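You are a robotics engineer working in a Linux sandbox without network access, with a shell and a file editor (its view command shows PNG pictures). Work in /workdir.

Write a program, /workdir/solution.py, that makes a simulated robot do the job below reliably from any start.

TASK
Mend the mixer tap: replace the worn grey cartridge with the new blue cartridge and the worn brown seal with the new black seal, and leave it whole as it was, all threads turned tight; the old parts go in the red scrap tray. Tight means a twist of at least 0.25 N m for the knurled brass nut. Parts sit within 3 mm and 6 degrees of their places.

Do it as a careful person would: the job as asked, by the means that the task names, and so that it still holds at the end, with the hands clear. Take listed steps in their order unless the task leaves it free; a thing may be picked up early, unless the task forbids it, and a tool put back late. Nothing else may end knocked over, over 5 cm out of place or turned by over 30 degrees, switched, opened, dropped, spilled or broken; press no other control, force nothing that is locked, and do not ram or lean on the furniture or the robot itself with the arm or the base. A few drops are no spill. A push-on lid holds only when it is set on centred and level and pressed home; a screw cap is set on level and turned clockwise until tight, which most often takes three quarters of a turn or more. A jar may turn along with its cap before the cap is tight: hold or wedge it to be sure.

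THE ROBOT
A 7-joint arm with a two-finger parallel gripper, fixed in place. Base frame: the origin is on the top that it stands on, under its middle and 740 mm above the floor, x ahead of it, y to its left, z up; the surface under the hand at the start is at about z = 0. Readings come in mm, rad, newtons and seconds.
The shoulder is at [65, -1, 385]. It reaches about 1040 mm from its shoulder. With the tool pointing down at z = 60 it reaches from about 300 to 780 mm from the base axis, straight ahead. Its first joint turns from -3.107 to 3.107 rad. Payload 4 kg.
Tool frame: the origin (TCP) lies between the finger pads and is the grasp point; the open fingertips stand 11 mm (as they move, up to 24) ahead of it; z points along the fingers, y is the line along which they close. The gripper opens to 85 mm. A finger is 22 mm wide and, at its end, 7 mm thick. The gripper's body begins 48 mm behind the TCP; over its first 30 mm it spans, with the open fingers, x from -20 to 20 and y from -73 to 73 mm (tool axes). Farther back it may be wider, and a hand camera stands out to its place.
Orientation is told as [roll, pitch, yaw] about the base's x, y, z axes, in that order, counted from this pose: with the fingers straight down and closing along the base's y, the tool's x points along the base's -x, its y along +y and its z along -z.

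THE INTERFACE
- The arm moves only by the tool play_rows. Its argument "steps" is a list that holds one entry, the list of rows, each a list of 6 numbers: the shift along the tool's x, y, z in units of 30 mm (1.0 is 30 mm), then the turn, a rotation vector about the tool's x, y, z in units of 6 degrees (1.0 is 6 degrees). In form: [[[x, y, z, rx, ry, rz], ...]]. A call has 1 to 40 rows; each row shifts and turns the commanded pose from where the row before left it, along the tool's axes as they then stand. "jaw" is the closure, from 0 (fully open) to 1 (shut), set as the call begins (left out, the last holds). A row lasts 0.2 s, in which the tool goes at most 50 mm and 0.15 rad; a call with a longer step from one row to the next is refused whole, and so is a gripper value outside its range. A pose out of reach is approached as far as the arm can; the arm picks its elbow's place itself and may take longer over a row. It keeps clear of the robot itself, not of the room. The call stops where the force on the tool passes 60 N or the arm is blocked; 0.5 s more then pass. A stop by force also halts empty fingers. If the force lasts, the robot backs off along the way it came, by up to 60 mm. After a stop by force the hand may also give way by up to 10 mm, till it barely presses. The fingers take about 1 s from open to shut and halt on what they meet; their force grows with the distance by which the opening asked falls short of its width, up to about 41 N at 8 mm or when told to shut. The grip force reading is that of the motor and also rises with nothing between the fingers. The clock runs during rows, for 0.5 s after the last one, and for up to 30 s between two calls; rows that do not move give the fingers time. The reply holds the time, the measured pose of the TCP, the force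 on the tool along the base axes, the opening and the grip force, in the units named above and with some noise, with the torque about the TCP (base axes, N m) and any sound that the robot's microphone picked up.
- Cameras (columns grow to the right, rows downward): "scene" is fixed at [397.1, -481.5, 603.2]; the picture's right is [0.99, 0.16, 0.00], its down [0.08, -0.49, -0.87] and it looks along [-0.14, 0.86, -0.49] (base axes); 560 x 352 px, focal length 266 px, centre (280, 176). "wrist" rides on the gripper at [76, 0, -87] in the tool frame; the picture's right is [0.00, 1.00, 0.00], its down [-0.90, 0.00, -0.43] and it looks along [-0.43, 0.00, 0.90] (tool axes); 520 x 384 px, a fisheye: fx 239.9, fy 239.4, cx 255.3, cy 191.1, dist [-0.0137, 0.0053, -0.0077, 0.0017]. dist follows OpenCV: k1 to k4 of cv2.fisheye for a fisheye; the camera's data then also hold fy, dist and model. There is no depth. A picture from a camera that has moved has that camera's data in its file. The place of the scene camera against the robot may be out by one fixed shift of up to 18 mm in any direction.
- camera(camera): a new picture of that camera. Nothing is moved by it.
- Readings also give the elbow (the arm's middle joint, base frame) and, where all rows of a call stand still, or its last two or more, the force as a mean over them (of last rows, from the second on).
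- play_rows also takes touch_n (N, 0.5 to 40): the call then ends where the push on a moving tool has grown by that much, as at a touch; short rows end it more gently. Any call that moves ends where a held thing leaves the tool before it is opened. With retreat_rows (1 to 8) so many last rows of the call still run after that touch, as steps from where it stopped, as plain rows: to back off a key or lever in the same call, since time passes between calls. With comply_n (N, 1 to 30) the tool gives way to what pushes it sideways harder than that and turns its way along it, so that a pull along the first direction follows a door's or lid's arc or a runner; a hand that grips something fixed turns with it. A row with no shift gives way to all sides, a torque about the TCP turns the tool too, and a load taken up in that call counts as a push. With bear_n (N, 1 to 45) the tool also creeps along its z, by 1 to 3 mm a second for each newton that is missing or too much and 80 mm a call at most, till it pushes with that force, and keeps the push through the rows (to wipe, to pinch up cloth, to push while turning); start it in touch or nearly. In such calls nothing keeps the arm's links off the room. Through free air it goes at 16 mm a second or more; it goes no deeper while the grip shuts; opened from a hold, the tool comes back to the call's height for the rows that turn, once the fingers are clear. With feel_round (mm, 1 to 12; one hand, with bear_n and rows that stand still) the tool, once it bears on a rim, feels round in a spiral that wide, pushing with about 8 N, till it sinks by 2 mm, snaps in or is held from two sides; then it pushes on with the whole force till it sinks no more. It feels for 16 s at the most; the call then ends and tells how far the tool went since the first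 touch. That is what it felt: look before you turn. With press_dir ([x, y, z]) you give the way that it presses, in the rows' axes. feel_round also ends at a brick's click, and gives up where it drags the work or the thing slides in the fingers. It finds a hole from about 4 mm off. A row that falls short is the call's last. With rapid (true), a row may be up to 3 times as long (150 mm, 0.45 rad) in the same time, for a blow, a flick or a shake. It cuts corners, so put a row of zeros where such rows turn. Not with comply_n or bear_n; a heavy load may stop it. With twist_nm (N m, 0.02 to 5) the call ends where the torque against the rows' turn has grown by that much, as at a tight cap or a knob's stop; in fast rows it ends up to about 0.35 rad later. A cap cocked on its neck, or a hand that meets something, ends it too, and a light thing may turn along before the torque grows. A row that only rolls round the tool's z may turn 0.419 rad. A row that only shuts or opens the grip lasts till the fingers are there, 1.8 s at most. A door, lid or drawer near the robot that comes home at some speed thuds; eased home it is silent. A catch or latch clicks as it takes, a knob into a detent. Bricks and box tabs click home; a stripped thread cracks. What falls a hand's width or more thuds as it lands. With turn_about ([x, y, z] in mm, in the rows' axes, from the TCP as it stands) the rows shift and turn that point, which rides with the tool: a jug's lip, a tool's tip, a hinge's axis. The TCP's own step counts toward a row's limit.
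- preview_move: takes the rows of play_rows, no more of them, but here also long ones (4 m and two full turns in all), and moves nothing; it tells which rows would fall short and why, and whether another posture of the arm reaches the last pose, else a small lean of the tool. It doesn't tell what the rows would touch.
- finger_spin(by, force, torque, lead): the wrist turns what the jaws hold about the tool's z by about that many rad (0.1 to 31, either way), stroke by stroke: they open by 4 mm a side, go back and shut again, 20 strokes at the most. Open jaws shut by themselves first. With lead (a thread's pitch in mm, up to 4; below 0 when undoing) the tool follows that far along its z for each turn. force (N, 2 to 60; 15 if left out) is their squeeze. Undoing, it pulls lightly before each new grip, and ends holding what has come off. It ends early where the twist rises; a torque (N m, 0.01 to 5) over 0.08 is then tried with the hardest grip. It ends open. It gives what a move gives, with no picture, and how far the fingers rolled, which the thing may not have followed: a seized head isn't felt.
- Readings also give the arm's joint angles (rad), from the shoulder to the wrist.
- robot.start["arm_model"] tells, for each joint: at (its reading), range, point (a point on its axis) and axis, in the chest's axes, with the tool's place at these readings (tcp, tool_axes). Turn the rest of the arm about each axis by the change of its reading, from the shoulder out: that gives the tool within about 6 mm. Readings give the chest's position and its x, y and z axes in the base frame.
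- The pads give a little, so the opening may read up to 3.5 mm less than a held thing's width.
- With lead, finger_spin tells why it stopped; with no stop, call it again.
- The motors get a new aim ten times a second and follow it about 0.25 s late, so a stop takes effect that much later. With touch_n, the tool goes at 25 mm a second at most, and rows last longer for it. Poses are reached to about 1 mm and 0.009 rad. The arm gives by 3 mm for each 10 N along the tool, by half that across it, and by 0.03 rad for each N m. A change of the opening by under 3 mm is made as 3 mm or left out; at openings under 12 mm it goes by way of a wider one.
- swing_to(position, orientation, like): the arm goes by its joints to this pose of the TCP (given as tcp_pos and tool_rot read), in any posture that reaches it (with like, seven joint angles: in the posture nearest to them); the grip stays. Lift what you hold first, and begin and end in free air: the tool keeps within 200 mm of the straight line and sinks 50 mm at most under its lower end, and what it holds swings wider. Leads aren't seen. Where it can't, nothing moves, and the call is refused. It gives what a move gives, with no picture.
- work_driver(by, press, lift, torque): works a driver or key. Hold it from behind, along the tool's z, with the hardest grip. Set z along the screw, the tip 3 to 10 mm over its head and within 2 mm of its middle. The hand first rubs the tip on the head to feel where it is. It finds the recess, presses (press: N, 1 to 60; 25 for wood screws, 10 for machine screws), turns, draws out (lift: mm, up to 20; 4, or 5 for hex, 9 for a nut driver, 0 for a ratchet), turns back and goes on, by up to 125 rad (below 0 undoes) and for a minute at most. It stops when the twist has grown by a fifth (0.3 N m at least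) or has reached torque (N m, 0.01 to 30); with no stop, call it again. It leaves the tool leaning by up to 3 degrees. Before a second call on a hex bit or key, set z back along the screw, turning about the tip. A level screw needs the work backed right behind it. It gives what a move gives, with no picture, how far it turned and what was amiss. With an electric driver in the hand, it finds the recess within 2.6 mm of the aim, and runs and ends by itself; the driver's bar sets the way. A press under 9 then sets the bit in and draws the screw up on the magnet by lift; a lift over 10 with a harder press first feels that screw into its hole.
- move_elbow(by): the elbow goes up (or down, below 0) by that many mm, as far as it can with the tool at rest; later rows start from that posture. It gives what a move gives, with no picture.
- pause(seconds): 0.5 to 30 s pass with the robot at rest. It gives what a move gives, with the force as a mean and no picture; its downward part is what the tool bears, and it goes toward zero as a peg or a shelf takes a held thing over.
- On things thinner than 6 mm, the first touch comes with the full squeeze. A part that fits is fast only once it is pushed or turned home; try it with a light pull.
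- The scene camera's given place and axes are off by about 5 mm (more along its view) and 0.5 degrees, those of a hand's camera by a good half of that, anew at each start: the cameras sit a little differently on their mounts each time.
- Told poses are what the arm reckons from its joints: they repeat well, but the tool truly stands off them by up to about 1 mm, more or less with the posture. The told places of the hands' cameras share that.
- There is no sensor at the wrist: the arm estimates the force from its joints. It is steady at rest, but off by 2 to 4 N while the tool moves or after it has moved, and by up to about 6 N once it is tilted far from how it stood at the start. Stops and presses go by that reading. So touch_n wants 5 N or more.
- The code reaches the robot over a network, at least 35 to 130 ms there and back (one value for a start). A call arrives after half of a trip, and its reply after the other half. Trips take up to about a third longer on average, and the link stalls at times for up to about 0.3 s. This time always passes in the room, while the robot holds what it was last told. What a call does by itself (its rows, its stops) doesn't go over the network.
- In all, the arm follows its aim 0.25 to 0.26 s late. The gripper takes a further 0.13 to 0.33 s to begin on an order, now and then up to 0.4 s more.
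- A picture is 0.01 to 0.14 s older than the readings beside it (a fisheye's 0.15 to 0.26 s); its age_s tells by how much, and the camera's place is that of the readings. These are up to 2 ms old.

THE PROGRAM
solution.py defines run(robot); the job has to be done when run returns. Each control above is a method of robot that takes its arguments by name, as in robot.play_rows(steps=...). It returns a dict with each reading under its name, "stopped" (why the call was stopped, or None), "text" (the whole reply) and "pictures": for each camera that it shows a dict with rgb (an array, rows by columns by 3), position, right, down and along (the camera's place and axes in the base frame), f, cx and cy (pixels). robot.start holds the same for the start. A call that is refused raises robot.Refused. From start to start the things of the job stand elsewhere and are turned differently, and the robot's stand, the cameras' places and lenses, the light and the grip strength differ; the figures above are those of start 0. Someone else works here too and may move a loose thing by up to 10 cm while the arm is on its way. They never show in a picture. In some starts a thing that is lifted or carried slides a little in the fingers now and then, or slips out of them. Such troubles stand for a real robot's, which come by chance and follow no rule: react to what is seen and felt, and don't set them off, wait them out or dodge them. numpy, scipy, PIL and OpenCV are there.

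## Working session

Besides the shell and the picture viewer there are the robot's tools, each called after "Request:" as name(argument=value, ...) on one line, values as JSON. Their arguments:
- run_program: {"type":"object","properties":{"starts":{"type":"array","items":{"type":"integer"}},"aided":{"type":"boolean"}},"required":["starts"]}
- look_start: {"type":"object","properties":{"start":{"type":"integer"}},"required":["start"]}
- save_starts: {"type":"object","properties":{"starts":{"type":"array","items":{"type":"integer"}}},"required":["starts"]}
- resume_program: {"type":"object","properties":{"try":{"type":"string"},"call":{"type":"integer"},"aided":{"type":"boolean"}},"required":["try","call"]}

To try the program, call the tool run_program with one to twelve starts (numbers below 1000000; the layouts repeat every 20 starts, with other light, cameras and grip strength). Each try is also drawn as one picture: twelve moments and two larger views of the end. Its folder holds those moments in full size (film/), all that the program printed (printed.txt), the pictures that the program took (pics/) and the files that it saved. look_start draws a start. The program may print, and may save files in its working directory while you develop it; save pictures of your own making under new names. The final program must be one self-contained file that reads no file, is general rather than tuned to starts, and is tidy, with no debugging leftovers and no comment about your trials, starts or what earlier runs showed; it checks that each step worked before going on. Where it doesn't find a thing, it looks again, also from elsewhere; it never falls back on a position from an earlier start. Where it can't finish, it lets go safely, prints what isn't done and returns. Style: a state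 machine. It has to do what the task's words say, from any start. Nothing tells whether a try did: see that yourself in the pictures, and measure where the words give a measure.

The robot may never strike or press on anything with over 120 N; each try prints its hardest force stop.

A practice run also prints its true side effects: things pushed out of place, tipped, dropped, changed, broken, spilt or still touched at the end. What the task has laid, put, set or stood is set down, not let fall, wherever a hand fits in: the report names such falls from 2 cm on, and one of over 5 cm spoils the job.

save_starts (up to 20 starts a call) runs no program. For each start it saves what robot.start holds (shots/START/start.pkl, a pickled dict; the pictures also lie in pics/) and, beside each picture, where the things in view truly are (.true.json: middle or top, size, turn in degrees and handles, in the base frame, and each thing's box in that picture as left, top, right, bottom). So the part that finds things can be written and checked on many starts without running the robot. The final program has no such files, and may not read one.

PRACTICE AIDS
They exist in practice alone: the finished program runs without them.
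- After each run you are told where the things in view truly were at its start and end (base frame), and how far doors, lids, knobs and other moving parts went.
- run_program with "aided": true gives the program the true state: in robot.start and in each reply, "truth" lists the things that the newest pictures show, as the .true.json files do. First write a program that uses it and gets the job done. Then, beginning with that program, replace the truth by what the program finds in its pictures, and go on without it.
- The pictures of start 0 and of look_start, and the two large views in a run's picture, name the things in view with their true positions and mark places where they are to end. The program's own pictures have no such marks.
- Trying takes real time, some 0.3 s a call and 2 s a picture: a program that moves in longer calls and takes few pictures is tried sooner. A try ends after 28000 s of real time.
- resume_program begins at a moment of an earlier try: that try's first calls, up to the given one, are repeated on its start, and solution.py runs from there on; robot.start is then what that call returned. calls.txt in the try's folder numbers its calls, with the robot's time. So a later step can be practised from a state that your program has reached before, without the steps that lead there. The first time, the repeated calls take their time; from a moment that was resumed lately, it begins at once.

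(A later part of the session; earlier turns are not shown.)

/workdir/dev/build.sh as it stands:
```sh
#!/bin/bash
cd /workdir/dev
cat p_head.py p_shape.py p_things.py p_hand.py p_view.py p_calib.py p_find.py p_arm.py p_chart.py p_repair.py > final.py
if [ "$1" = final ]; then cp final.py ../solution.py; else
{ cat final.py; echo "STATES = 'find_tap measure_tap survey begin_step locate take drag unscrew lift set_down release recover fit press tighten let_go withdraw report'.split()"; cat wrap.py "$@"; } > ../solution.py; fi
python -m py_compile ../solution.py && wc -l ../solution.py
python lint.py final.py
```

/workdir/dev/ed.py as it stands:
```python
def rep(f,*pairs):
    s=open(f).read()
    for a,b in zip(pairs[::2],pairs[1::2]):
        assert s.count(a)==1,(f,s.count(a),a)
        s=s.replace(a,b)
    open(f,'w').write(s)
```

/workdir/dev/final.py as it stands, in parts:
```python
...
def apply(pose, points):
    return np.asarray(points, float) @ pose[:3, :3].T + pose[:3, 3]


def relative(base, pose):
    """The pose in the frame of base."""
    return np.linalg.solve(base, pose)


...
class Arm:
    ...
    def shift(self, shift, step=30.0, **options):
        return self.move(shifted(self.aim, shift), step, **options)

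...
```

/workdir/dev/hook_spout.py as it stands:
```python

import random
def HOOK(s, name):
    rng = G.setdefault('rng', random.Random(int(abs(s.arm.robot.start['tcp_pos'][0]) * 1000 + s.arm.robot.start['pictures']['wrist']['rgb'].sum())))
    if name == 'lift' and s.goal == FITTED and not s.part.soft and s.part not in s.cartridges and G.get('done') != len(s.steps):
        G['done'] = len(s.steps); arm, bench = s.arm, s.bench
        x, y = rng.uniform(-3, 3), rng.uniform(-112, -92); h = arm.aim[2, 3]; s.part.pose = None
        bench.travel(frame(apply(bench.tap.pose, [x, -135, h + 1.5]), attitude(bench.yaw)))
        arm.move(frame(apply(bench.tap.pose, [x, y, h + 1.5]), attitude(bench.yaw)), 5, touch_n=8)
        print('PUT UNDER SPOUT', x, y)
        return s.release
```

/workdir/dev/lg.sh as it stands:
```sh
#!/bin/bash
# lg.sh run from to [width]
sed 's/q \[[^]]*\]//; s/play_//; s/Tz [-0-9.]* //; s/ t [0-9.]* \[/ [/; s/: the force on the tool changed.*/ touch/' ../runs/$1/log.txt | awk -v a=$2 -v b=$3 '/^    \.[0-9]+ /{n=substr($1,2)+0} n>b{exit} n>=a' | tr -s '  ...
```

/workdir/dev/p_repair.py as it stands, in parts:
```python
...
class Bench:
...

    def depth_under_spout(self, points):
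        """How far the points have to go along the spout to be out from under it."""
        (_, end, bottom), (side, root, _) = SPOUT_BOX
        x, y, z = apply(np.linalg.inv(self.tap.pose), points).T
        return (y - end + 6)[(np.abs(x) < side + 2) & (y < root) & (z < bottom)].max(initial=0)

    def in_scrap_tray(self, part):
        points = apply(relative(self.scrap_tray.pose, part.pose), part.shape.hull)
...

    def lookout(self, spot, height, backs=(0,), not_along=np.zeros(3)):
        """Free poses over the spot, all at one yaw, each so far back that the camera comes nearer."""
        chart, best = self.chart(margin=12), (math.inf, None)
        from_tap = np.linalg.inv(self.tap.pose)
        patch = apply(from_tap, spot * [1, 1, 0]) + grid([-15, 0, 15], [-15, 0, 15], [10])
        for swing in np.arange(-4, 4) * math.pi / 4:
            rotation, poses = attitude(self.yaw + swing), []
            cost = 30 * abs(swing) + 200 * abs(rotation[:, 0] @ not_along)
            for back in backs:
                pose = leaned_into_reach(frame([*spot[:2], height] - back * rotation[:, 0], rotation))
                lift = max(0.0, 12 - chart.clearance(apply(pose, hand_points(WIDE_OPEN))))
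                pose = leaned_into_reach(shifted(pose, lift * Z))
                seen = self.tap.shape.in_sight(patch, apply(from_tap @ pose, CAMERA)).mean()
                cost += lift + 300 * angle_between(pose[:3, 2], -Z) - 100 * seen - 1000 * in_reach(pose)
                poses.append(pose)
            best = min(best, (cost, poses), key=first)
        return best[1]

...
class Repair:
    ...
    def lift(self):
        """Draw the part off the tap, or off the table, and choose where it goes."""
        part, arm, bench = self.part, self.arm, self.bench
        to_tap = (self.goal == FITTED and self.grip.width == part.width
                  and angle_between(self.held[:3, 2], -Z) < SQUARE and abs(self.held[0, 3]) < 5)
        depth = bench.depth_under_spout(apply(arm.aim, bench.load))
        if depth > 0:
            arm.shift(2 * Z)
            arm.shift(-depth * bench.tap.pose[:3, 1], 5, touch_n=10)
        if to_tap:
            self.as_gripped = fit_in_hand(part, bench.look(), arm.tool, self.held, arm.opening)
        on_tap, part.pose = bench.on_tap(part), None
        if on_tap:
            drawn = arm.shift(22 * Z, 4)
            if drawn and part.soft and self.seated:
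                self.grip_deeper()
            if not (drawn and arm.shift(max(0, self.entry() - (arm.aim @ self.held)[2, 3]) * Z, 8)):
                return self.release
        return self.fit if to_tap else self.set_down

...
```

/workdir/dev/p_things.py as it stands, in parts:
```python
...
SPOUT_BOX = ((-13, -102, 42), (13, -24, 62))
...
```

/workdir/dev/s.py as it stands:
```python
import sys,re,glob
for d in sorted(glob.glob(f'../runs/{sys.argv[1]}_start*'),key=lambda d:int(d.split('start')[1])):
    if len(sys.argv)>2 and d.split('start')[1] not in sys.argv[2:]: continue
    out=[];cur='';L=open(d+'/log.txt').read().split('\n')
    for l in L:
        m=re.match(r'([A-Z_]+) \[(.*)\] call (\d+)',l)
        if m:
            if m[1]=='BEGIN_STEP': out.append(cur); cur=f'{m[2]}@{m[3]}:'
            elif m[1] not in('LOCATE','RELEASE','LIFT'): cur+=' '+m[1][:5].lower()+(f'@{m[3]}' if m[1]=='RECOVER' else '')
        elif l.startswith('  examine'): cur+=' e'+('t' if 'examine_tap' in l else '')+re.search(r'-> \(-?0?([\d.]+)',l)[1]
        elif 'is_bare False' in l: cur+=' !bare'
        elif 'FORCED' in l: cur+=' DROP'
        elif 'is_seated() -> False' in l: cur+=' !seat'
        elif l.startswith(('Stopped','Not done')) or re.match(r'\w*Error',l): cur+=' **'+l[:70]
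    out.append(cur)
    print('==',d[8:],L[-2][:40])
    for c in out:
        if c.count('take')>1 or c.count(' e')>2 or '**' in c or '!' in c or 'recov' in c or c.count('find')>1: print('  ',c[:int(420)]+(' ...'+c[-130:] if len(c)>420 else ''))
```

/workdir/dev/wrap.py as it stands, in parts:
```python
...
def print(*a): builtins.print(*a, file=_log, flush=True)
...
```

```bash
cd /workdir/dev; python s.py 074 | cut -c1-260
```

```text
== 074_start422 The tap is mended.
   pressure ring@300: e.61 take !seat et.09 e.60 take set_d e.60 take fit press
   nut@383: e.50 take !seat et.04 e.54 take set_d e.66 take fit tight press
   shroud@531: e.42 take !seat et.13 e.42 take fit press
   handle@595: e.53 take !seat et.11 e.54 take fit press
== 074_start428 The tap is mended.
   nut@88: take unscr recov@138 take unscr set_d e.58
   worn seal@238: take set_d !bare e.42
   worn cartridge@268: take set_d !bare e.32
   pressure ring@381: e.57 take !seat et.11 e.50 take fit set_d e.60 take fit press
   nut@467: e.64 take recov@481 e.49 take set_d e.59 take fit set_d e.64 take fit set_d e.54 take fit tight press
   shroud@650: e.36 take !seat et.14 e.34 take fit press
   handle@711: e.56 take !seat et.10 e.46 take fit press
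== 074_start431 The tap is mended.
   pressure ring@302: e.57 take !seat et.11 e.52 take fit set_d e.56 take fit press
   nut@389: e.53 take !seat et.04 e.42 take fit tight press
   shroud@502: e.35 take !seat et.10 e.36 take fit press
   handle@567: e.54 take !seat et.10 e.46 take fit press
== 074_start435 The tap is mended.
   new seal@265: e.62 take set_d e.58 take fit press
   pressure ring@327: e.60 take !seat et.08 e.52 take fit press
   nut@389: e.64 take !seat et.08 e.59 take fit tight press
   shroud@506: e.39 take !seat et.13 e.40 take fit press
   handle@569: e.56 take !seat et.10 e.31 take fit press
```

```bash
cd /workdir/dev; for s in 422 428 431 435; do grep -A3 "^LIFT" ../runs/074_start$s/log.txt | grep "touch_n': 10" | cut -c1-150; done; echo; ./lg.sh 074_start428 130 146 170; ./lg.sh 074_start428 476 482 170;  grep -n "fit_in_hand" ../runs/074_start428/log.txt | sed -n 5,16p
```

```text
    .344 play_ 1 {'touch_n': 10} t 494.1 [  12.3 -132.8   27.1] L6.7 F [0.6, 0.0, -0.9] Tz 0.05 w 34.1 q [-0.   0.4 -1.7] 
    .572 play_ 2 {'touch_n': 10} t 829.4 [  -2.8 -133.5   30.9] L0.1 F [1.0, -0.3, -2.1] Tz 0.12 w 50.7 q [ 0.   0.4 -1.7] 
    .640 play_ 7 {'touch_n': 10} t 923.8 [  -1.9 -129.4   28.4] L0.1 F [2.9, -1.0, -1.6] Tz 0.11 w 42.1 q [ 0.   0.4 -1.8] 
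    .424 play_ 4 {'touch_n': 10} t 677.4 [  -0.9 -106.7   24.6] L0.2 F [-0.1, -2.2, 0.5] Tz 0.15 w 34.7 q [ 0.   0.5 -1.6] stopped in row 4: the force
    .691 play_ 6 {'touch_n': 10} t 1046.8 [   3.  -133.    31.2] L0.1 F [0.5, 0.3, -0.3] Tz 0.14 w 49.6 q [ 0.   0.5 -1.6] 
    .756 play_ 6 {'touch_n': 10} t 1138.3 [  -1.1 -128.5   27.9] L0.1 F [0.7, 0.1, -0.9] Tz -0.06 w 42.0 q [ 0.   0.5 -1.6] 
    .345 play_ 4 {'touch_n': 10} t 505.4 [   0.2 -109.8   24.7] L0.2 F [1.5, -0.7, 0.9] Tz -0.09 w 34.8 q [ 0.1  0.4 -1.8] stopped in row 4: the force
    .431 play_ 5 {'touch_n': 10} t 611.0 [   0.4 -129.5   31.7] L0.1 F [1.2, 1.9, 0.3] Tz -0.08 w 44.8 q [ 0.   0.4 -1.8] 
    .546 play_ 2 {'touch_n': 10} t 793.5 [   1.8 -132.6   31. ] L0.2 F [0.4, 2.6, -2.0] Tz 0.06 w 50.8 q [ 0.   0.4 -1.8] 
    .612 play_ 7 {'touch_n': 10} t 892.5 [   1.  -128.8   27.6] L0.0 F [0.3, 3.7, -1.5] Tz 0.04 w 42.0 q [ 0.   0.4 -1.8] 
    .368 play_ 3 {'touch_n': 10} t 535.7 [  -1.8 -124.3   26.5] L0.2 F [0.7, 1.1, -0.6] Tz -0.06 w 34.8 q [ 0.   0.3 -1.4] 
    .432 play_ 5 {'touch_n': 10} t 615.5 [   0.8 -129.7   31.6] L0.2 F [0.7, -0.2, -0.1] Tz -0.03 w 44.4 q [ 0.   0.4 -1.4] 
    .548 play_ 2 {'touch_n': 10} t 791.6 [  -0.7 -134.4   30.7] L0.1 F [0.8, 2.8, -0.9] Tz -0.1 w 50.8 q [-0.1  0.3 -1.6] 
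    .615 play_ 8 {'touch_n': 10} t 892.0 [   0.4 -128.5   27.5] L0.2 F [-0.1, -0.3, -1.2] Tz 0.02 w 42.0 q [-0.   0.3 -1.5] 

 .130 11 [ -0. -0.7 104.5] L0.6 F [0.5, -4.2, 0.1] w 44.8 
 .131 1 {'jaw': 0.31} [ -0. 0.1 104.4] L0.3 F [1.1, -0.9, 0.5] w 58.8 
 .132 8 [ 0.3 0.1 103.9] L0.2 F [1.5, -0.9, -0.2] w 58.8 
 .133 1 {'jaw': 1.0} [ -0.3 -0.2 103.7] L0.2 F [0.4, -0.5, -0.5] w 44.8 
 .134 11 [ -0.1 -0.3 104. ] L0.2 F [1.8, -0.5, 0.4] w 44.8 
 .135 3 {'touch_n': 14} [ -1. -0.1 113. ] L0.2 F [1.4, -0.7, -2.4] w 44.8 
 .136 11 [ 0. -0.3 117.2] L0.4 F [1.3, -0.5, -1.3] w 44.8 
LIFT [nut] call 136 t 219.0
 .137 6 [ -0.6 -0.4 138.4] L0.3 F [1.2, 0.4, -1.6] w 44.8 
 .138 3 [ -0.2 0.7 161.9] L0.2 F [0.5, -1.5, -1.5] w 33.9 stopped in row 3: the held thing left the tool; the commanded pose is 
RECOVER [nut] call 138 t 221.9
The nut has slipped out of the fingers.
 .139 1 {'jaw': 0.31} [ -0.2 0.7 161.7] L0.2 F [0.4, -1.4, -1.5] w 59.1 
 .140 2 [ -0.1 0.5 212.6] L0.2 F [-0.1, -0.7, -0.1] w 59.1 
 .141 pause {'seconds': 2} [ -0.1 0.4 212.1] L0.2 F [-0.1, -0.8, -0.3] w 59.1 
LOCATE [nut] call 141 t 227.2
 .142 1 {'jaw': 0.0} [ -0.1 0.4 212.1] L0.2 F [-0.1, -0.8, -0.3] w 85.1 
 .143 move_ {'by': 300} [ 0. 1. 212.] L0.2 F [1.0, 0.7, -0.6] w 85.1 out of reach, approached as far as the arm can: row 1
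 .144 swing [ 0.2 0.9 212.1] L0.4 F [-0.5, -0.5, -0.1] w 85.1 
 .145 2 [ 0.5 0.1 169.4] L0.1 F [2.1, 0.1, 2.0] w 85.1 
 .146 1 [ 0.2 0.2 170.2] L0.1 F [0.9, -0.5, 0.5] w 85.1 
 T [ 0.7 0.7 93. ] tilt 7 yaw 39.0 [73.0, 113.0]
 L[is_seated] nut 0.24 <[ 0.5 -1.1 67. ] tilt 0 yaw 0>
 is_seated() -> True p147 0.1s
 truth - mine [0.1 1. 8. ] tilt 7 yaw 39.0 40
TAKE [nut] call 147 t 233.6
 choose_grip() -> Grip<[ 0. 0. 98.2] tilt 180 yaw -90> w45+14.0 up[0. 0. 1.] p147 0.2s
 .476 2 [-178.8 -240.1 68.5] L0.1 F [1.0, -0.2, 0.9] w 58.8 
 .477 1 [-178.8 -240.1 68.4] L0.1 F [1.1, -0.2, 1.0] w 58.8 
 T [-179.5 -240.9 16. ] tilt 0 yaw -142.0 [0.0, 32.0]
 L[take] nut 0.59 <[-178.6 -240.8 0. ] tilt 0 yaw -52>
 .479 9 {'touch_n': 12} [-178.6 -240.2 28.8] L0.1 F [1.9, -1.2, 0.6] w 58.8 
 .480 1 {'jaw': 1.0} [-178.8 -240.1 28.7] L0.1 F [2.0, -1.0, 0.2] w 44.8 
LIFT [nut] call 480 t 743.8
 .481 19 [ -83.8 -184.4 75. ] L0.2 F [0.5, -0.8, 0.6] w 27.2 stopped in row 9: the held thing left the tool; the commanded pose is 
RECOVER [nut] call 481 t 746.0
The nut has slipped out of the fingers.
 .482 1 {'jaw': 0.31} [ -83.6 -184.3 74.9] L0.2 F [0.2, -0.8, 0.8] w 59.6 
585:  fit_in_hand() -> ([0.12, 0.0, 0.0] 0.47) p426 0.1s
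590:  fit_in_hand() -> ([2.01, 0.03, 0.0] 0.09) p429 0.1s
620:  fit_in_hand() -> ([0.26, 0.39, 0.0] 0.52) p451 0.1s
625:  fit_in_hand() -> ([0.45, 0.66, 0.0] 0.34) p454 0.1s
735:  fit_in_hand() -> ([0.78, 0.04, 0.0] 0.40) p531 0.0s
740:  fit_in_hand() -> ([3.21, -0.12, 0.0] 0.15) p534 0.1s
775:  fit_in_hand() -> ([0.4, -0.08, 0.0] 0.44) p558 0.1s
780:  fit_in_hand() -> ([2.87, 0.14, 0.0] 0.21) p561 0.1s
814:  fit_in_hand() -> ([0.54, -0.1, 0.0] 0.45) p584 0.1s
819:  fit_in_hand() -> ([-0.01, 0.11, 0.0] 0.33) p587 0.1s
954:  fit_in_hand() -> ([0.05, -0.0, 0.0] 0.32) p693 0.1s
959:  fit_in_hand() -> ([0.3, 0.08, 0.0] 0.33) p696 0.1s
```

```bash
cd /workdir/dev; ./lg.sh 074_start428 419 428 170;  python - <<'E'
from ed import rep
rep('p_repair.py', '''    def depth_under_spout(self, points):
        """How far the points have to go along the spout to be out from under it."""
        (_, end, bottom), (side, root, _) = SPOUT_BOX
        x, y, z = apply(np.linalg.inv(self.tap.pose), points).T
        return (y - end + 6)[(np.abs(x) < side + 2) & (y < root) & (z < bottom)].max(initial=0)

''', '', '''        depth = bench.depth_under_spout(apply(arm.aim, bench.load))
        if depth > 0:
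            arm.shift(2 * Z)
            arm.shift(-depth * bench.tap.pose[:3, 1], 5, touch_n=10)
''', '''        bench.draw_from_under_spout()
''', '''    def lookout(self, spot''', '''    def draw_from_under_spout(self):
        """If the load is under the spout, raise it halfway and take it out past the spout's end."""
        (_, end, bottom), (side, root, _) = SPOUT_BOX
        x, y, z = apply(relative(self.tap.pose, self.arm.aim), self.load).T
        under = (np.abs(x) < side + 2) & (end - 2 < y) & (y < root) & (z < bottom)
        if under.any():
            self.arm.shift((bottom - z[under].max()) / 2 * Z, 5, touch_n=10)
            self.arm.shift((end - 6 - y[under].max()) * self.tap.pose[:3, 1], 5, touch_n=10)

    def lookout(self, spot''')
E
./build.sh hook_spout.py
```

```text
 .419 1 [ 0.3 -106.5 63.4] L0.0 F [0.2, -0.6, 0.5] w 49.3 
 T [ -0.4 -107.4 4. ] tilt 0 yaw 166.0 [0.0, 7.0]
 L[take] pressure ring 0.56 <[ -0.3 -107.1 0. ] tilt 0 yaw -154>
 .421 9 {'touch_n': 12} [ 0.3 -106.6 24.1] L0.0 F [0.6, -1.8, 1.5] w 49.3 
 .422 1 {'jaw': 1.0} [ -0.9 -106.6 24.3] L0.1 F [-1.4, -3.0, 0.7] w 34.7 
LIFT [pressure ring] call 422 t 675.4
 .423 1 [ -0.9 -106.6 24.4] L0.2 F [-0.6, -2.5, -2.2] w 34.7 
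 .424 4 {'touch_n': 10} [ -0.9 -106.7 24.6] L0.2 F [-0.1, -2.2, 0.5] w 34.7 stopped in row 4 touch
 .425 1 [ -0.9 -106.7 24.7] L0.1 F [-0.6, -2.0, 0.6] w 34.7 
 T [ -1.8 -107.5 4. ] tilt 0 yaw 166.0 [0.0, 8.0]
 fit_in_hand() -> ([0.12, 0.0, 0.0] 0.47) p426 0.1s
FIT [pressure ring] call 426 t 678.2
 .427 16 [ 0. 0.2 156.1] L0.2 F [1.3, -0.9, 0.2] w 33.6 
 .428 1 [ 0.2 0.2 156.7] L0.2 F [1.4, -0.8, 0.0] w 33.6 
 T [ -0.8 -5.9 134. ] tilt 130 yaw -108.0 [112.0, 155.0]
 fit_in_hand() -> ([2.01, 0.03, 0.0] 0.09) p429 0.1s
SET_DOWN [pressure ring] call 429 t 682.8
2054 ../solution.py
unused globals set()
unused attrs set()
long lines []
```

Request:
run_program(starts=[431,428,424], aided=true)

```text
start 431: the program ran to its end; ended at 887 s after 616 calls; force stops 0; side effects: none; picture: runs/075_start431/film.png
truly, at the start (base frame, mm): new blue cartridge middle [397.0, 165.0, 40.0], turned 24.0 degrees; new black seal middle [344.0, 141.0, 8.0], turned 24.0 degrees; chrome shroud middle [522.0, 253.0, 87.0], turned 0.0 degrees; mixer handle middle [523.0, 222.0, 119.0], turned 0.0 degrees; red scrap tray top [713.0, 234.0, 4.0], turned 0.0 degrees; tap leaflet middle [431.0, 508.0, 133.0], turned 18.0 degrees; spares tray middle [370.0, 153.0, 8.0], turned 24.0 degrees; red scrap tray middle [713.0, 234.0, 8.0], turned 0.0 degrees
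truly, at the end (base frame, mm): chrome shroud middle [522.0, 252.0, 87.0], turned 1.0 degrees; mixer handle middle [522.0, 222.0, 119.0], turned 1.0 degrees; worn grey cartridge middle [734.0, 227.0, 40.0], turned -2.0 degrees; worn brown seal middle [693.0, 250.0, 8.0], turned -3.0 degrees; red scrap tray top [714.0, 235.0, 4.0], turned 0.0 degrees; red scrap tray middle [714.0, 235.0, 8.0], turned 0.0 degrees
left 0

start 428: the program ran to its end; ended at 1156 s after 785 calls; force stops 0; side effects: none; picture: runs/075_start428/film.png
truly, at the start (base frame, mm): new blue cartridge middle [302.0, 243.0, 40.0], turned 9.0 degrees; new black seal middle [245.0, 234.0, 8.0], turned 9.0 degrees; chrome shroud middle [352.0, 434.0, 87.0], turned 39.0 degrees; mixer handle middle [372.0, 410.0, 119.0], turned 39.0 degrees; red scrap tray top [512.0, 539.0, 4.0], turned 39.0 degrees; spares tray middle [272.0, 238.0, 8.0], turned 9.0 degrees; red scrap tray middle [512.0, 539.0, 8.0], turned 39.0 degrees
truly, at the end (base frame, mm): chrome shroud middle [352.0, 434.0, 87.0], turned 35.0 degrees; mixer handle middle [372.0, 410.0, 119.0], turned 39.0 degrees; worn grey cartridge middle [483.0, 548.0, 40.0], turned 39.0 degrees; worn brown seal middle [520.0, 546.0, 8.0], turned 119.0 degrees; red scrap tray top [512.0, 541.0, 4.0], turned 39.0 degrees; red scrap tray middle [512.0, 541.0, 8.0], turned 39.0 degrees
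left 0

start 424: the program ran to its end; ended at 953 s after 594 calls; force stops 0; side effects: none; picture: runs/075_start424/film.png
truly, at the start (base frame, mm): new blue cartridge middle [609.0, 398.0, 40.0], turned -137.0 degrees; new black seal middle [652.0, 437.0, 8.0], turned -137.0 degrees; chrome shroud middle [526.0, 194.0, 87.0], turned -131.0 degrees; mixer handle middle [503.0, 215.0, 119.0], turned -131.0 degrees; red scrap tray top [386.0, 65.0, 4.0], turned -131.0 degrees; red scrap tray middle [386.0, 65.0, 8.0], turned -131.0 degrees; tap leaflet middle [759.0, 108.0, 133.0], turned -142.0 degrees
truly, at the end (base frame, mm): new blue cartridge middle [353.0, 421.0, 36.0], turned -155.0 degrees; new black seal middle [353.0, 421.0, 40.0], turned -180.0 degrees; pressure ring middle [489.0, 489.0, 4.0], turned -163.0 degrees; chrome shroud middle [355.0, 210.0, 19.0], turned -131.0 degrees; mixer handle middle [503.0, 320.0, 13.0], turned 19.0 degrees; knurled brass nut middle [479.0, 418.0, 16.0], turned -162.0 degrees; worn grey cartridge middle [366.0, 55.0, 40.0], turned -131.0 degrees; worn brown seal middle [411.0, 70.0, 8.0], turned -132.0 degrees; red scrap tray top [386.0, 65.0, 4.0], turned -131.0 degrees
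left 7
```

```bash
cd /workdir/dev; python s.py 075 | cut -c1-260; for s in 424 428 431; do grep -A3 "^LIFT" ../runs/075_start$s/log.txt | grep "touch_n': 10" | cut -c1-150 | grep -c stopped; done
```

```text
== 075_start424 Not done: new seal fitted; pressure ring
   new seal@287: e.48 take drag e.56 take drag e.57 take drag e.56 take drag e.56 take fit press !seat et.37 take fit set_d e.18 take set_d e.00 e.09 e.00 e.00 e.00 e.00 e.00 e.00 e.00 e.11 e.00 e.00 e.00 e.00 **Stopped: the new seal is not to be found. let_g 
== 075_start428 The tap is mended.
   handle@40: take set_d recov@51 !seat et.10 e.57
   worn seal@188: take set_d !bare !bare !bare !bare !bare e.42
   pressure ring@335: e.59 take !seat et.12 e.52 take fit recov@380 !seat et.09 e.60 take fit press
   nut@428: e.61 take !seat et.07 e.58 take fit tight press
   shroud@545: e.36 take !seat et.14 e.40 take fit press
   handle@608: e.56 take e.00 e.09 e.00 e.11 e.27 take set_d e.36 take fit recov@723 e.33 take fit press
== 075_start431 The tap is mended.
   pressure ring@302: e.57 take !seat et.07 e.56 take fit press
   nut@362: e.50 take !seat et.04 e.41 take fit tight press
   shroud@475: e.34 take !seat et.10 e.40 take fit press
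   handle@537: e.51 take !seat et.09 e.49 take fit press
0
2
0
```

```bash
cd /workdir/dev; ./lg.sh 075_start424 287 440 170 | grep -vE "^ \.[0-9]+ 1 \[|jaw': 0.0|follow\(" | cut -c1-150 | head -150
```

```text
 .289 7 [-204.5 -4. 87.2] L0.2 F [-0.5, -0.9, 0.3] w 85.3 
 T [-286.2 -84. 8. ] tilt 0 yaw -140.0 [4.0, 12.0]
 .292 3 [-271.8 -70.1 88.4] L3.5 F [0.4, 0.8, -0.4] w 85.3 
 T [-286.2 -84. 8. ] tilt 0 yaw -140.0 [4.0, 12.0]
 examine(new seal) -> (0.48 <[-285. -85.8 4. ] tilt 0 yaw 125>) p294 0.9s
 truth - mine [ 2.1 -0.2 1.2] tilt 0 yaw -140.0 -6
TAKE [new seal] call 294 t 450.0
 choose_grip() -> None p294 0.1s
DRAG [new seal] call 294 t 450.0
 .295 1 {'jaw': 1.0} [-271.2 -71.1 87.9] L3.3 F [1.2, -1.0, 0.2] w 0.0 
 .296 13 [-288.2 -72.1 51.5] L17.1 F [1.5, -0.6, -0.3] w 0.0 
 .297 8 {'touch_n': 7} [-288.6 -72.3 37.4] L17.2 F [-2.1, 0.0, 1.6] w 0.0 
 .298 3 {'bear_n': 6} [-288.9 -72.3 37.4] L17.1 F [-3.2, -0.9, 4.6] w 0.0 
 .299 12 {'bear_n': 6} [-264.5 -49.4 37.5] L17.3 F [-1.7, 1.4, 5.1] w 0.0 
 .300 3 [-261.6 -47.7 52.4] L17.3 F [-0.5, 0.8, -1.5] w 0.0 
LOCATE [new seal] call 300 t 464.2
 .302 13 [-209.3 -13.1 82.5] L0.3 F [0.6, 0.7, -2.2] w 84.8 
 T [-262.5 -62.4 8. ] tilt 0 yaw -140.0 [4.0, 12.0]
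 .305 3 [-276.2 -79.7 82.4] L4.3 F [0.1, 0.6, -0.5] w 84.8 
 T [-262.5 -62.4 8. ] tilt 0 yaw -140.0 [4.0, 12.0]
 examine(new seal) -> (0.56 <[-261.2 -62.9 4. ] tilt 0 yaw 130>) p307 3.6s
 truth - mine [1.2 0.7 1.2] tilt 0 yaw -140.0 -1
TAKE [new seal] call 307 t 474.0
 choose_grip() -> None p307 0.1s
DRAG [new seal] call 307 t 474.0
 .308 1 {'jaw': 1.0} [-276.1 -80.7 82.1] L4.3 F [0.2, -0.3, -2.9] w 0.0 
 .309 9 [-258.6 -69.5 47.7] L17.0 F [-0.7, -0.8, 1.8] w 0.0 
 .313 8 {'touch_n': 7} [-260.3 -70.9 37.6] L17.0 F [-0.2, 0.4, 1.7] w 0.0 
 .314 3 {'bear_n': 6} [-260.9 -70.9 37.6] L17.0 F [-0.6, 0.9, 5.4] w 0.0 
 .315 12 {'bear_n': 6} [-229.6 -59.5 37.5] L17.0 F [2.9, 4.0, 5.8] w 0.0 
 .316 3 [-226.2 -59.1 52.3] L17.0 F [-2.1, -0.7, 0.2] w 0.0 
LOCATE [new seal] call 316 t 492.4
 .318 4 [-242.2 28.2 83.4] L3.6 F [1.9, 0.1, 0.1] w 85.3 
 T [-231.9 -50.6 8. ] tilt 0 yaw -140.0 [4.0, 12.0]
 .321 3 [-240.7 -66.3 82.4] L0.7 F [0.8, -0.3, -1.1] w 85.3 
 T [-231.9 -50.6 8. ] tilt 0 yaw -140.0 [4.0, 12.0]
 examine(new seal) -> (0.57 <[-230.8 -50.5 4. ] tilt 0 yaw 167>) p323 3.6s
 truth - mine [0.6 0.8 1.2] tilt 0 yaw -140.0 37
TAKE [new seal] call 323 t 498.9
 choose_grip() -> None p323 0.2s
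DRAG [new seal] call 323 t 498.9
 .324 1 {'jaw': 1.0} [-241.3 -67. 82.8] L0.7 F [0.6, 0.3, -0.7] w 0.0 
 .325 3 [-230.2 -38.6 44.3] L0.6 F [-1.4, -2.5, -0.9] w 0.0 
 .327 8 {'touch_n': 7} [-234.1 -39.4 35.5] L0.1 F [-1.7, -1.5, 3.1] w 0.0 
 .328 3 {'bear_n': 6} [-234.2 -39.4 35.5] L0.2 F [-2.4, -1.6, 5.5] w 0.0 
 .329 12 {'bear_n': 6} [-204. -29. 35.3] L0.6 F [0.5, 2.1, 5.4] w 0.0 
 .330 3 [-199.6 -28.7 50.2] L0.3 F [0.0, 0.6, -3.1] w 0.0 
LOCATE [new seal] call 330 t 514.6
 .332 4 [-209.8 39.5 81.5] L0.5 F [1.4, -0.5, -1.1] w 85.3 
 T [-201.3 -40.1 8. ] tilt 0 yaw -140.0 [4.0, 12.0]
 .335 3 [-210.5 -55. 82.9] L0.5 F [-0.1, -1.1, 0.3] w 85.3 
 T [-201.3 -40.1 8. ] tilt 0 yaw -140.0 [4.0, 12.0]
 examine(new seal) -> (0.56 <[-200.6 -39.7 4. ] tilt 0 yaw 132>) p337 4.0s
 truth - mine [0.1 0.8 1.2] tilt 0 yaw -140.0 2
TAKE [new seal] call 337 t 521.2
 choose_grip() -> None p337 0.3s
DRAG [new seal] call 337 t 521.2
 .338 1 {'jaw': 1.0} [-210.6 -55.2 82.5] L0.5 F [0.6, 0.2, 0.1] w 0.0 
 .339 3 [-187. -45.2 44.6] L0.5 F [0.4, -1.1, -0.8] w 0.0 
 .342 8 {'touch_n': 7} [-191.3 -45.1 35.5] L0.1 F [-0.6, 1.1, 3.1] w 0.0 
 .343 3 {'bear_n': 6} [-191.3 -45.1 35.5] L0.2 F [-1.3, 1.0, 6.0] w 0.0 
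 .344 12 {'bear_n': 6} [-162.8 -36. 35.4] L0.8 F [1.8, 3.2, 5.8] w 0.0 
 .345 3 [-157. -33.6 49.3] L0.1 F [-0.5, -0.7, -1.5] w 0.0 
LOCATE [new seal] call 345 t 538.3
 .347 4 [-178.8 52.5 81.7] L1.0 F [0.4, -1.4, -0.1] w 85.3 
 T [-177.2 -31.3 8. ] tilt 0 yaw -140.0 [4.0, 12.0]
 .350 3 [-179.3 -42.4 82.3] L1.0 F [-0.4, -0.4, -0.2] w 85.3 
 T [-177.2 -31.3 8. ] tilt 0 yaw -140.0 [4.0, 12.0]
 examine(new seal) -> (0.56 <[-176. -31.3 4. ] tilt 0 yaw -91>) p352 4.0s
 truth - mine [0.8 0.9 1.2] tilt 0 yaw -140.0 138
TAKE [new seal] call 352 t 544.8
 choose_grip() -> Grip<[-176. -31.3 28.1] tilt 180 yaw -90> w33+22.0 up[0. 0. 1.] p352 0.1s
 .353 1 {'jaw': 0.35} [-179.1 -42.6 81.8] L1.0 F [1.2, -0.4, -1.8] w 55.2 
 T [-177.2 -31.3 8. ] tilt 0 yaw -140.0 [4.0, 12.0]
 L[take] new seal 0.57 <[-176.8 -31.2 4. ] tilt 0 yaw -91>
 .360 9 {'touch_n': 12} [-177.4 -30.4 29. ] L0.2 F [0.4, -0.1, 0.7] w 55.2 
 .363 1 {'jaw': 0.74} [-176.5 -31.2 28.8] L0.3 F [0.4, 1.2, 0.7] w 22.8 
LIFT [new seal] call 363 t 561.0
 T [-175.8 -31.4 8. ] tilt 0 yaw -141.0 [4.0, 12.0]
 fit_in_hand() -> ([0.2, -0.31, 0.0] 0.42) p365 0.1s
FIT [new seal] call 365 t 561.8
 .366 19 [ 1. 0.1 156.1] L0.2 F [-1.3, 0.2, -0.7] w 22.8 
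 T [ 1.7 -0.2 135. ] tilt 0 yaw -141.0 [131.0, 139.0]
 fit_in_hand() -> ([0.59, -0.07, 0.0] 0.39) p368 0.1s
 .371 18 {'touch_n': 10} [ -0.7 -0.1 130.2] L0.1 F [-0.9, -0.2, 0.7] w 32.3 stopped in row 12 touch
 .372 9 {'touch_n': 10} [ -0.8 -0.1 130.1] L0.2 F [-0.3, -1.2, -0.5] w 32.3 stopped in row 4 touch
 .373 3 {'bear_n': 15.0, 'feel_round': 2} [ -0.3 0.1 129.8] L0.4 F [-0.4, 0.5, 8.9] w 32.3 the tool went since the first touch: [-0.2, -0.5, -0.3]
 .374 9 {'touch_n': 10} [ 0.5 -0.3 130.2] L0.4 F [0.7, 1.1, 0.9] w 32.3 stopped in row 4 touch
 .375 3 {'bear_n': 15.0, 'feel_round': 3} [ 0.4 -1.4 128.8] L0.6 F [4.4, -2.0, 6.9] w 32.3 the tool went since the first touch: [-0.5, 0.8, -1.0]
 .376 9 {'touch_n': 10} [ 0.3 -0.6 128.7] L0.6 F [0.0, -0.4, 0.1] w 32.3 stopped in row 4 touch
 .377 3 {'bear_n': 15.0, 'feel_round': 4} [ -2.2 0.2 126.6] L0.8 F [-7.5, -6.8, 9.8] w 32.1 the tool went since the first touch: [1.5, 1.0, -2.0]
PRESS [new seal] call 379 t 629.7
 .380 1 {'jaw': 0.45} [ -2.8 0.2 126.8] L1.1 F [-2.0, -1.7, 0.9] w 47.2 
 .381 2 [ -2.9 -0.9 146.6] L1.0 F [-0.6, -1.0, -0.1] w 47.2 
 .382 1 {'jaw': 0.69} [ -2.9 -0.8 146.3] L0.9 F [0.1, -1.3, 0.1] w 26.5 
 .384 12 {'touch_n': 10} [ -0.2 0.3 135. ] L0.2 F [1.3, -1.1, 0.2] w 26.5 stopped in row 6 touch
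 .385 9 {'touch_n': 10} [ -0.6 0.2 135. ] L0.3 F [-0.4, -0.6, 2.4] w 26.0 stopped in row 4 touch
 .386 8 {'bear_n': 30.0} [ -1.2 0.8 114.4] L0.1 F [-9.4, -4.8, 30.7] w 31.6 
 .387 4 [ -0.8 0.7 114.2] L0.1 F [-2.4, -1.3, 6.3] w 31.6 
 .391 5 [ -0.1 0.5 170.5] L0.0 F [-0.1, 1.0, -1.1] w 85.3 
LOCATE [new seal] call 391 t 646.6
 .393 swing [ 0.1 -0.3 169.9] L0.0 F [0.8, -0.8, 0.3] w 85.3 
 T [ -0.5 -0.7 105. ] tilt 11 yaw -145.0 [97.0, 112.0]
 L[is_seated] new seal 0.08 <[-0.1 -0.1 79. ] tilt 0 yaw 0>
 is_seated() -> False p395 0.1s
 .396 3 [ 0.4 89.9 190. ] L0.2 F [-1.1, -0.6, -0.8] w 85.3 
 T [ -0.5 -0.7 105. ] tilt 11 yaw -145.0 [97.0, 112.0]
 .399 3 [ 0.1 -10.1 189.9] L0.1 F [1.0, -0.6, 0.9] w 85.3 
 T [ -0.5 -0.7 105. ] tilt 11 yaw -145.0 [97.0, 112.0]
 examine_tap(new seal) -> (0.37 <[ 0.7 -0.4 98.5] tilt 11 yaw 130>) p401 1.1s
 truth - mine [0.6 0.5 3.8] tilt 11 yaw -145.0 0
TAKE [new seal] call 401 t 654.0
 choose_grip() -> Grip<[ -1.5 -3.3 116.8] tilt 169 yaw -105> w33+22.0 up[0. 0. 1.] p401 0.1s
 .402 1 {'jaw': 0.35} [ -0.2 -9.7 189.9] L0.0 F [1.3, -0.8, 0.4] w 55.2 
 .403 5 [ -6.9 -9.4 156.1] L11.0 F [-1.2, -0.8, 0.1] w 55.2 
 .404 8 {'touch_n': 12} [ -1.5 -3.2 117.1] L11.0 F [-0.8, 0.7, 1.8] w 55.2 
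 .405 1 {'jaw': 1.0} [ -1.5 -3.2 117. ] L11.0 F [-0.7, 1.2, 1.2] w 33.6 
LIFT [new seal] call 405 t 662.1
 T [ 1. -0.8 104. ] tilt 11 yaw -145.0 [96.0, 112.0]
 fit_in_hand() -> ([-2.28, -0.2, 0.0] 0.21) p407 0.1s
 .408 6 [ -1.6 -3. 140.8] L11.3 F [-0.7, -0.1, -0.5] w 33.6 
 .409 2 [ -1.4 -3.2 151. ] L11.3 F [0.2, 0.5, 0.8] w 33.6 
FIT [new seal] call 409 t 666.0
 .410 6 [ 0.3 0.1 151. ] L0.1 F [-0.8, 0.2, -1.1] w 33.6 
 T [ 0.3 -0.1 138. ] tilt 8 yaw -131.0 [132.0, 145.0]
 fit_in_hand() -> ([-2.24, 0.39, 0.0] 0.20) p412 0.1s
 .413 18 {'touch_n': 10} [ -0.1 0.7 140.7] L0.2 F [-1.2, -2.2, 0.5] w 33.6 stopped in row 7 touch
 .414 14 {'touch_n': 10} [ -0.1 0.8 140.7] L0.2 F [-0.8, -0.6, 0.5] w 33.6 stopped in row 4 touch
 .415 3 {'bear_n': 15.0, 'feel_round': 2} [ -0.1 1.6 139.2] L0.4 F [3.8, 0.4, 6.6] w 33.6 the tool went since the first touch: [0.8, -0.4, -1.5]
 .416 14 {'touch_n': 10} [ -0.1 1.9 139. ] L0.5 F [-0.3, 0.5, -0.4] w 33.6 stopped in row 4 touch
 .417 3 {'bear_n': 15.0, 'feel_round': 3} [ 0.3 4.2 137.1] L0.7 F [-1.0, 0.4, 6.1] w 33.2 the tool went since the first touch: [1.4, -1.8, -2.1]
 .418 13 {'touch_n': 10} [ 0.8 5.1 136.5] L0.9 F [0.5, -0.5, 0.5] w 33.2 stopped in row 4 touch
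 .419 3 {'bear_n': 15.0, 'feel_round': 4} [ 0.6 11.1 124.7] L0.3 F [-0.5, -1.3, 0.8] w 33.2 the tool went since the first touch: [4.9, -3.6, -11.9] | 
 .420 6 [ 0.7 2. 150.8] L0.2 F [0.0, -0.9, -1.4] w 33.2 
SET_DOWN [new seal] call 420 t 729.1
 .421 13 [ 14.6 -154.5 69.5] L0.1 F [0.3, 0.4, -1.3] w 32.8 
 T [ 14.8 -155. 59. ] tilt 29 yaw -136.0 [47.0, 71.0]
 is_bare True 0.00 open 1.00 p423
 .424 6 [ 2.2 -197.8 37.3] L0.1 F [-1.6, 0.9, 2.6] w 31.6 
 .425 12 {'touch_n': 7} [ 2.4 -197.9 35.5] L0.4 F [-0.4, -0.6, -0.2] w 31.6 stopped in row 4 touch
RELEASE [new seal] call 425 t 736.7
 .426 1 {'jaw': 0.45} [ 3.3 -197.9 35.8] L0.4 F [-0.4, -0.4, -1.5] w 46.8 
 .427 2 [ 3.4 -197.8 59.1] L0.4 F [0.1, 0.0, -0.9] w 46.8 
LOCATE [new seal] call 427 t 739.0
 .429 3 [ 4.7 -111.9 87.7] L0.5 F [-0.1, -2.1, 0.7] w 85.3 
 T [ 2.8 -200.9 16. ] tilt 80 yaw -143.0 [-4.0, 37.0]
 .432 3 [ 5.7 -206.5 88.1] L0.5 F [-1.2, 1.0, -0.3] w 85.3 
 T [ 2.8 -200.9 16. ] tilt 80 yaw -143.0 [-4.0, 37.0]
 .435 12 [ 46.5 -196.8 88.1] L0.2 F [1.2, -0.1, 0.1] w 85.3 
 T [ 2.8 -200.9 16. ] tilt 80 yaw -143.0 [-4.0, 37.0]
```

```bash
cd /workdir; grep -E "survey|follow\(spares" runs/075_start424/log.txt | cut -c1-260; ./dev/lg.sh 054_start320 186 224 150 2>/dev/null || (cd dev; ./lg.sh 054_start320 186 224 150); cat > solution.py <<'E'
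def run(robot):
    for i in range(16):
        r = robot.play_rows(steps=[[[0, 0, -1 / 30, 0, 0, 0], [0] * 6, [0] * 6, [0] * 6]])
        print(r["tcp_pos"][2], r["mean force"][2], r.get("sound"), end="; ")
E
```

```text
  survey scrap tray <[190.6 -17.4   0. ] tilt 0 yaw -180> spares tray <[-240.1  -64.     0. ] tilt 0 yaw 175> new cartridge <[-207.5  -72.4    4. ] tilt 0 yaw 162> new seal <[-263.6  -66.8    4. ] tilt 0 yaw 125>
  follow(spares tray) -> 1.48 p251 0.1s
  follow(spares tray) -> 0.10 p294 0.1s
  follow(spares tray) -> 34.75 p307 2.9s
  follow(spares tray) -> 27.38 p323 2.9s
  follow(spares tray) -> 31.93 p337 3.2s
  follow(spares tray) -> 13.94 p352 3.2s
  follow(spares tray) -> 0.84 p510 0.1s
  follow(spares tray) -> 1.89 p552 0.1s
```

Request:
resume_program(try="054_start320", call=191)

```text
start 320: the program ran to its end; ended at 320 s after 16 calls; force stops 0; side effects: wj tap seal old is still touched; picture: runs/076_start320/film.png
truly, at the start (base frame, mm): new blue cartridge middle [293.0, 247.0, 40.0], turned 29.0 degrees; new black seal middle [242.0, 219.0, 8.0], turned 29.0 degrees; chrome shroud middle [328.0, 449.0, 87.0], turned 41.0 degrees; mixer handle middle [348.0, 425.0, 119.0], turned 41.0 degrees; red scrap tray top [485.0, 557.0, 4.0], turned 41.0 degrees; tap leaflet middle [234.0, 643.0, 133.0], turned 26.0 degrees; spares tray middle [267.0, 232.0, 8.0], turned 29.0 degrees; red scrap tray middle [485.0, 557.0, 8.0], turned 41.0 degrees
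truly, at the end (base frame, mm): new blue cartridge middle [293.0, 247.0, 40.0], turned 29.0 degrees; new black seal middle [242.0, 219.0, 8.0], turned 29.0 degrees; pressure ring middle [390.0, 316.0, 4.0], turned 11.0 degrees; chrome shroud middle [495.0, 408.0, 19.0], turned 41.0 degrees; mixer handle middle [263.0, 339.0, 13.0], turned 70.0 degrees; knurled brass nut middle [580.0, 402.0, 16.0], turned 74.0 degrees; worn grey cartridge middle [328.0, 448.0, 90.0], turned 41.0 degrees; worn brown seal middle [327.0, 448.0, 102.0], turned 41.0 degrees; red scrap tray top [485.0, 557.0, 4.0], turned 41.0 degrees; tap leaflet middle [234.0, 643.0, 133.0], turned 26.0 degrees; red scrap tray middle [485.0, 557.0, 8.0], turned 41.0 degrees; spares tray middle [267.0, 232.0, 8.0], turned 29.0 degrees
107.2 -0.59 None; 108.6 -3.08 None; 109.1 -3.57 None; 110.6 -6.16 None; 111.1 -6.24 None; 112.3 -6.56 None; 113.5 -6.59 None; 113.7 -6.78 None; 115.1 -7.3 None; 116.6 -7.55 None; 117.0 -7.63 None; 118.3 -7.37 None; 119.8 -7.58 None; 120.5 -7.46 None; 120.7 -7.74 None; 122.0 -7.69 None;
```

Request:
resume_program(try="054_start320", call=219)

```text
start 320: the program ran to its end; ended at 359 s after 16 calls; force stops 0; side effects: wj tap cartridge old is still touched; picture: runs/077_start320/film.png
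truly, at the start (base frame, mm): new blue cartridge middle [293.0, 247.0, 40.0], turned 29.0 degrees; new black seal middle [242.0, 219.0, 8.0], turned 29.0 degrees; chrome shroud middle [328.0, 449.0, 87.0], turned 41.0 degrees; mixer handle middle [348.0, 425.0, 119.0], turned 41.0 degrees; red scrap tray top [485.0, 557.0, 4.0], turned 41.0 degrees; tap leaflet middle [234.0, 643.0, 133.0], turned 26.0 degrees; spares tray middle [267.0, 232.0, 8.0], turned 29.0 degrees; red scrap tray middle [485.0, 557.0, 8.0], turned 41.0 degrees
truly, at the end (base frame, mm): new blue cartridge middle [293.0, 247.0, 40.0], turned 29.0 degrees; new black seal middle [242.0, 219.0, 8.0], turned 29.0 degrees; pressure ring middle [390.0, 316.0, 4.0], turned 11.0 degrees; chrome shroud middle [495.0, 408.0, 19.0], turned 41.0 degrees; mixer handle middle [263.0, 339.0, 13.0], turned 70.0 degrees; knurled brass nut middle [580.0, 402.0, 16.0], turned 74.0 degrees; worn grey cartridge middle [328.0, 448.0, 104.0], turned 41.0 degrees; worn brown seal middle [458.0, 553.0, 8.0], turned 40.0 degrees; red scrap tray top [485.0, 558.0, 4.0], turned 41.0 degrees; tap leaflet middle [234.0, 643.0, 133.0], turned 26.0 degrees; red scrap tray middle [485.0, 558.0, 8.0], turned 41.0 degrees; spares tray middle [267.0, 232.0, 8.0], turned 29.0 degrees
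111.1 -0.06 None; 111.9 -3.48 None; 113.0 -5.26 None; 114.0 -6.67 None; 114.8 -6.8 None; 115.8 -6.92 None; 116.6 -6.96 None; 119.0 -4.48 None; 119.6 -5.08 None; 120.8 -4.87 None; 121.4 -4.7 None; 122.3 -5.57 None; 122.3 -8.93 None; 123.1 -10.11 None; 124.4 -10.16 None; 125.1 -9.99 None;
```

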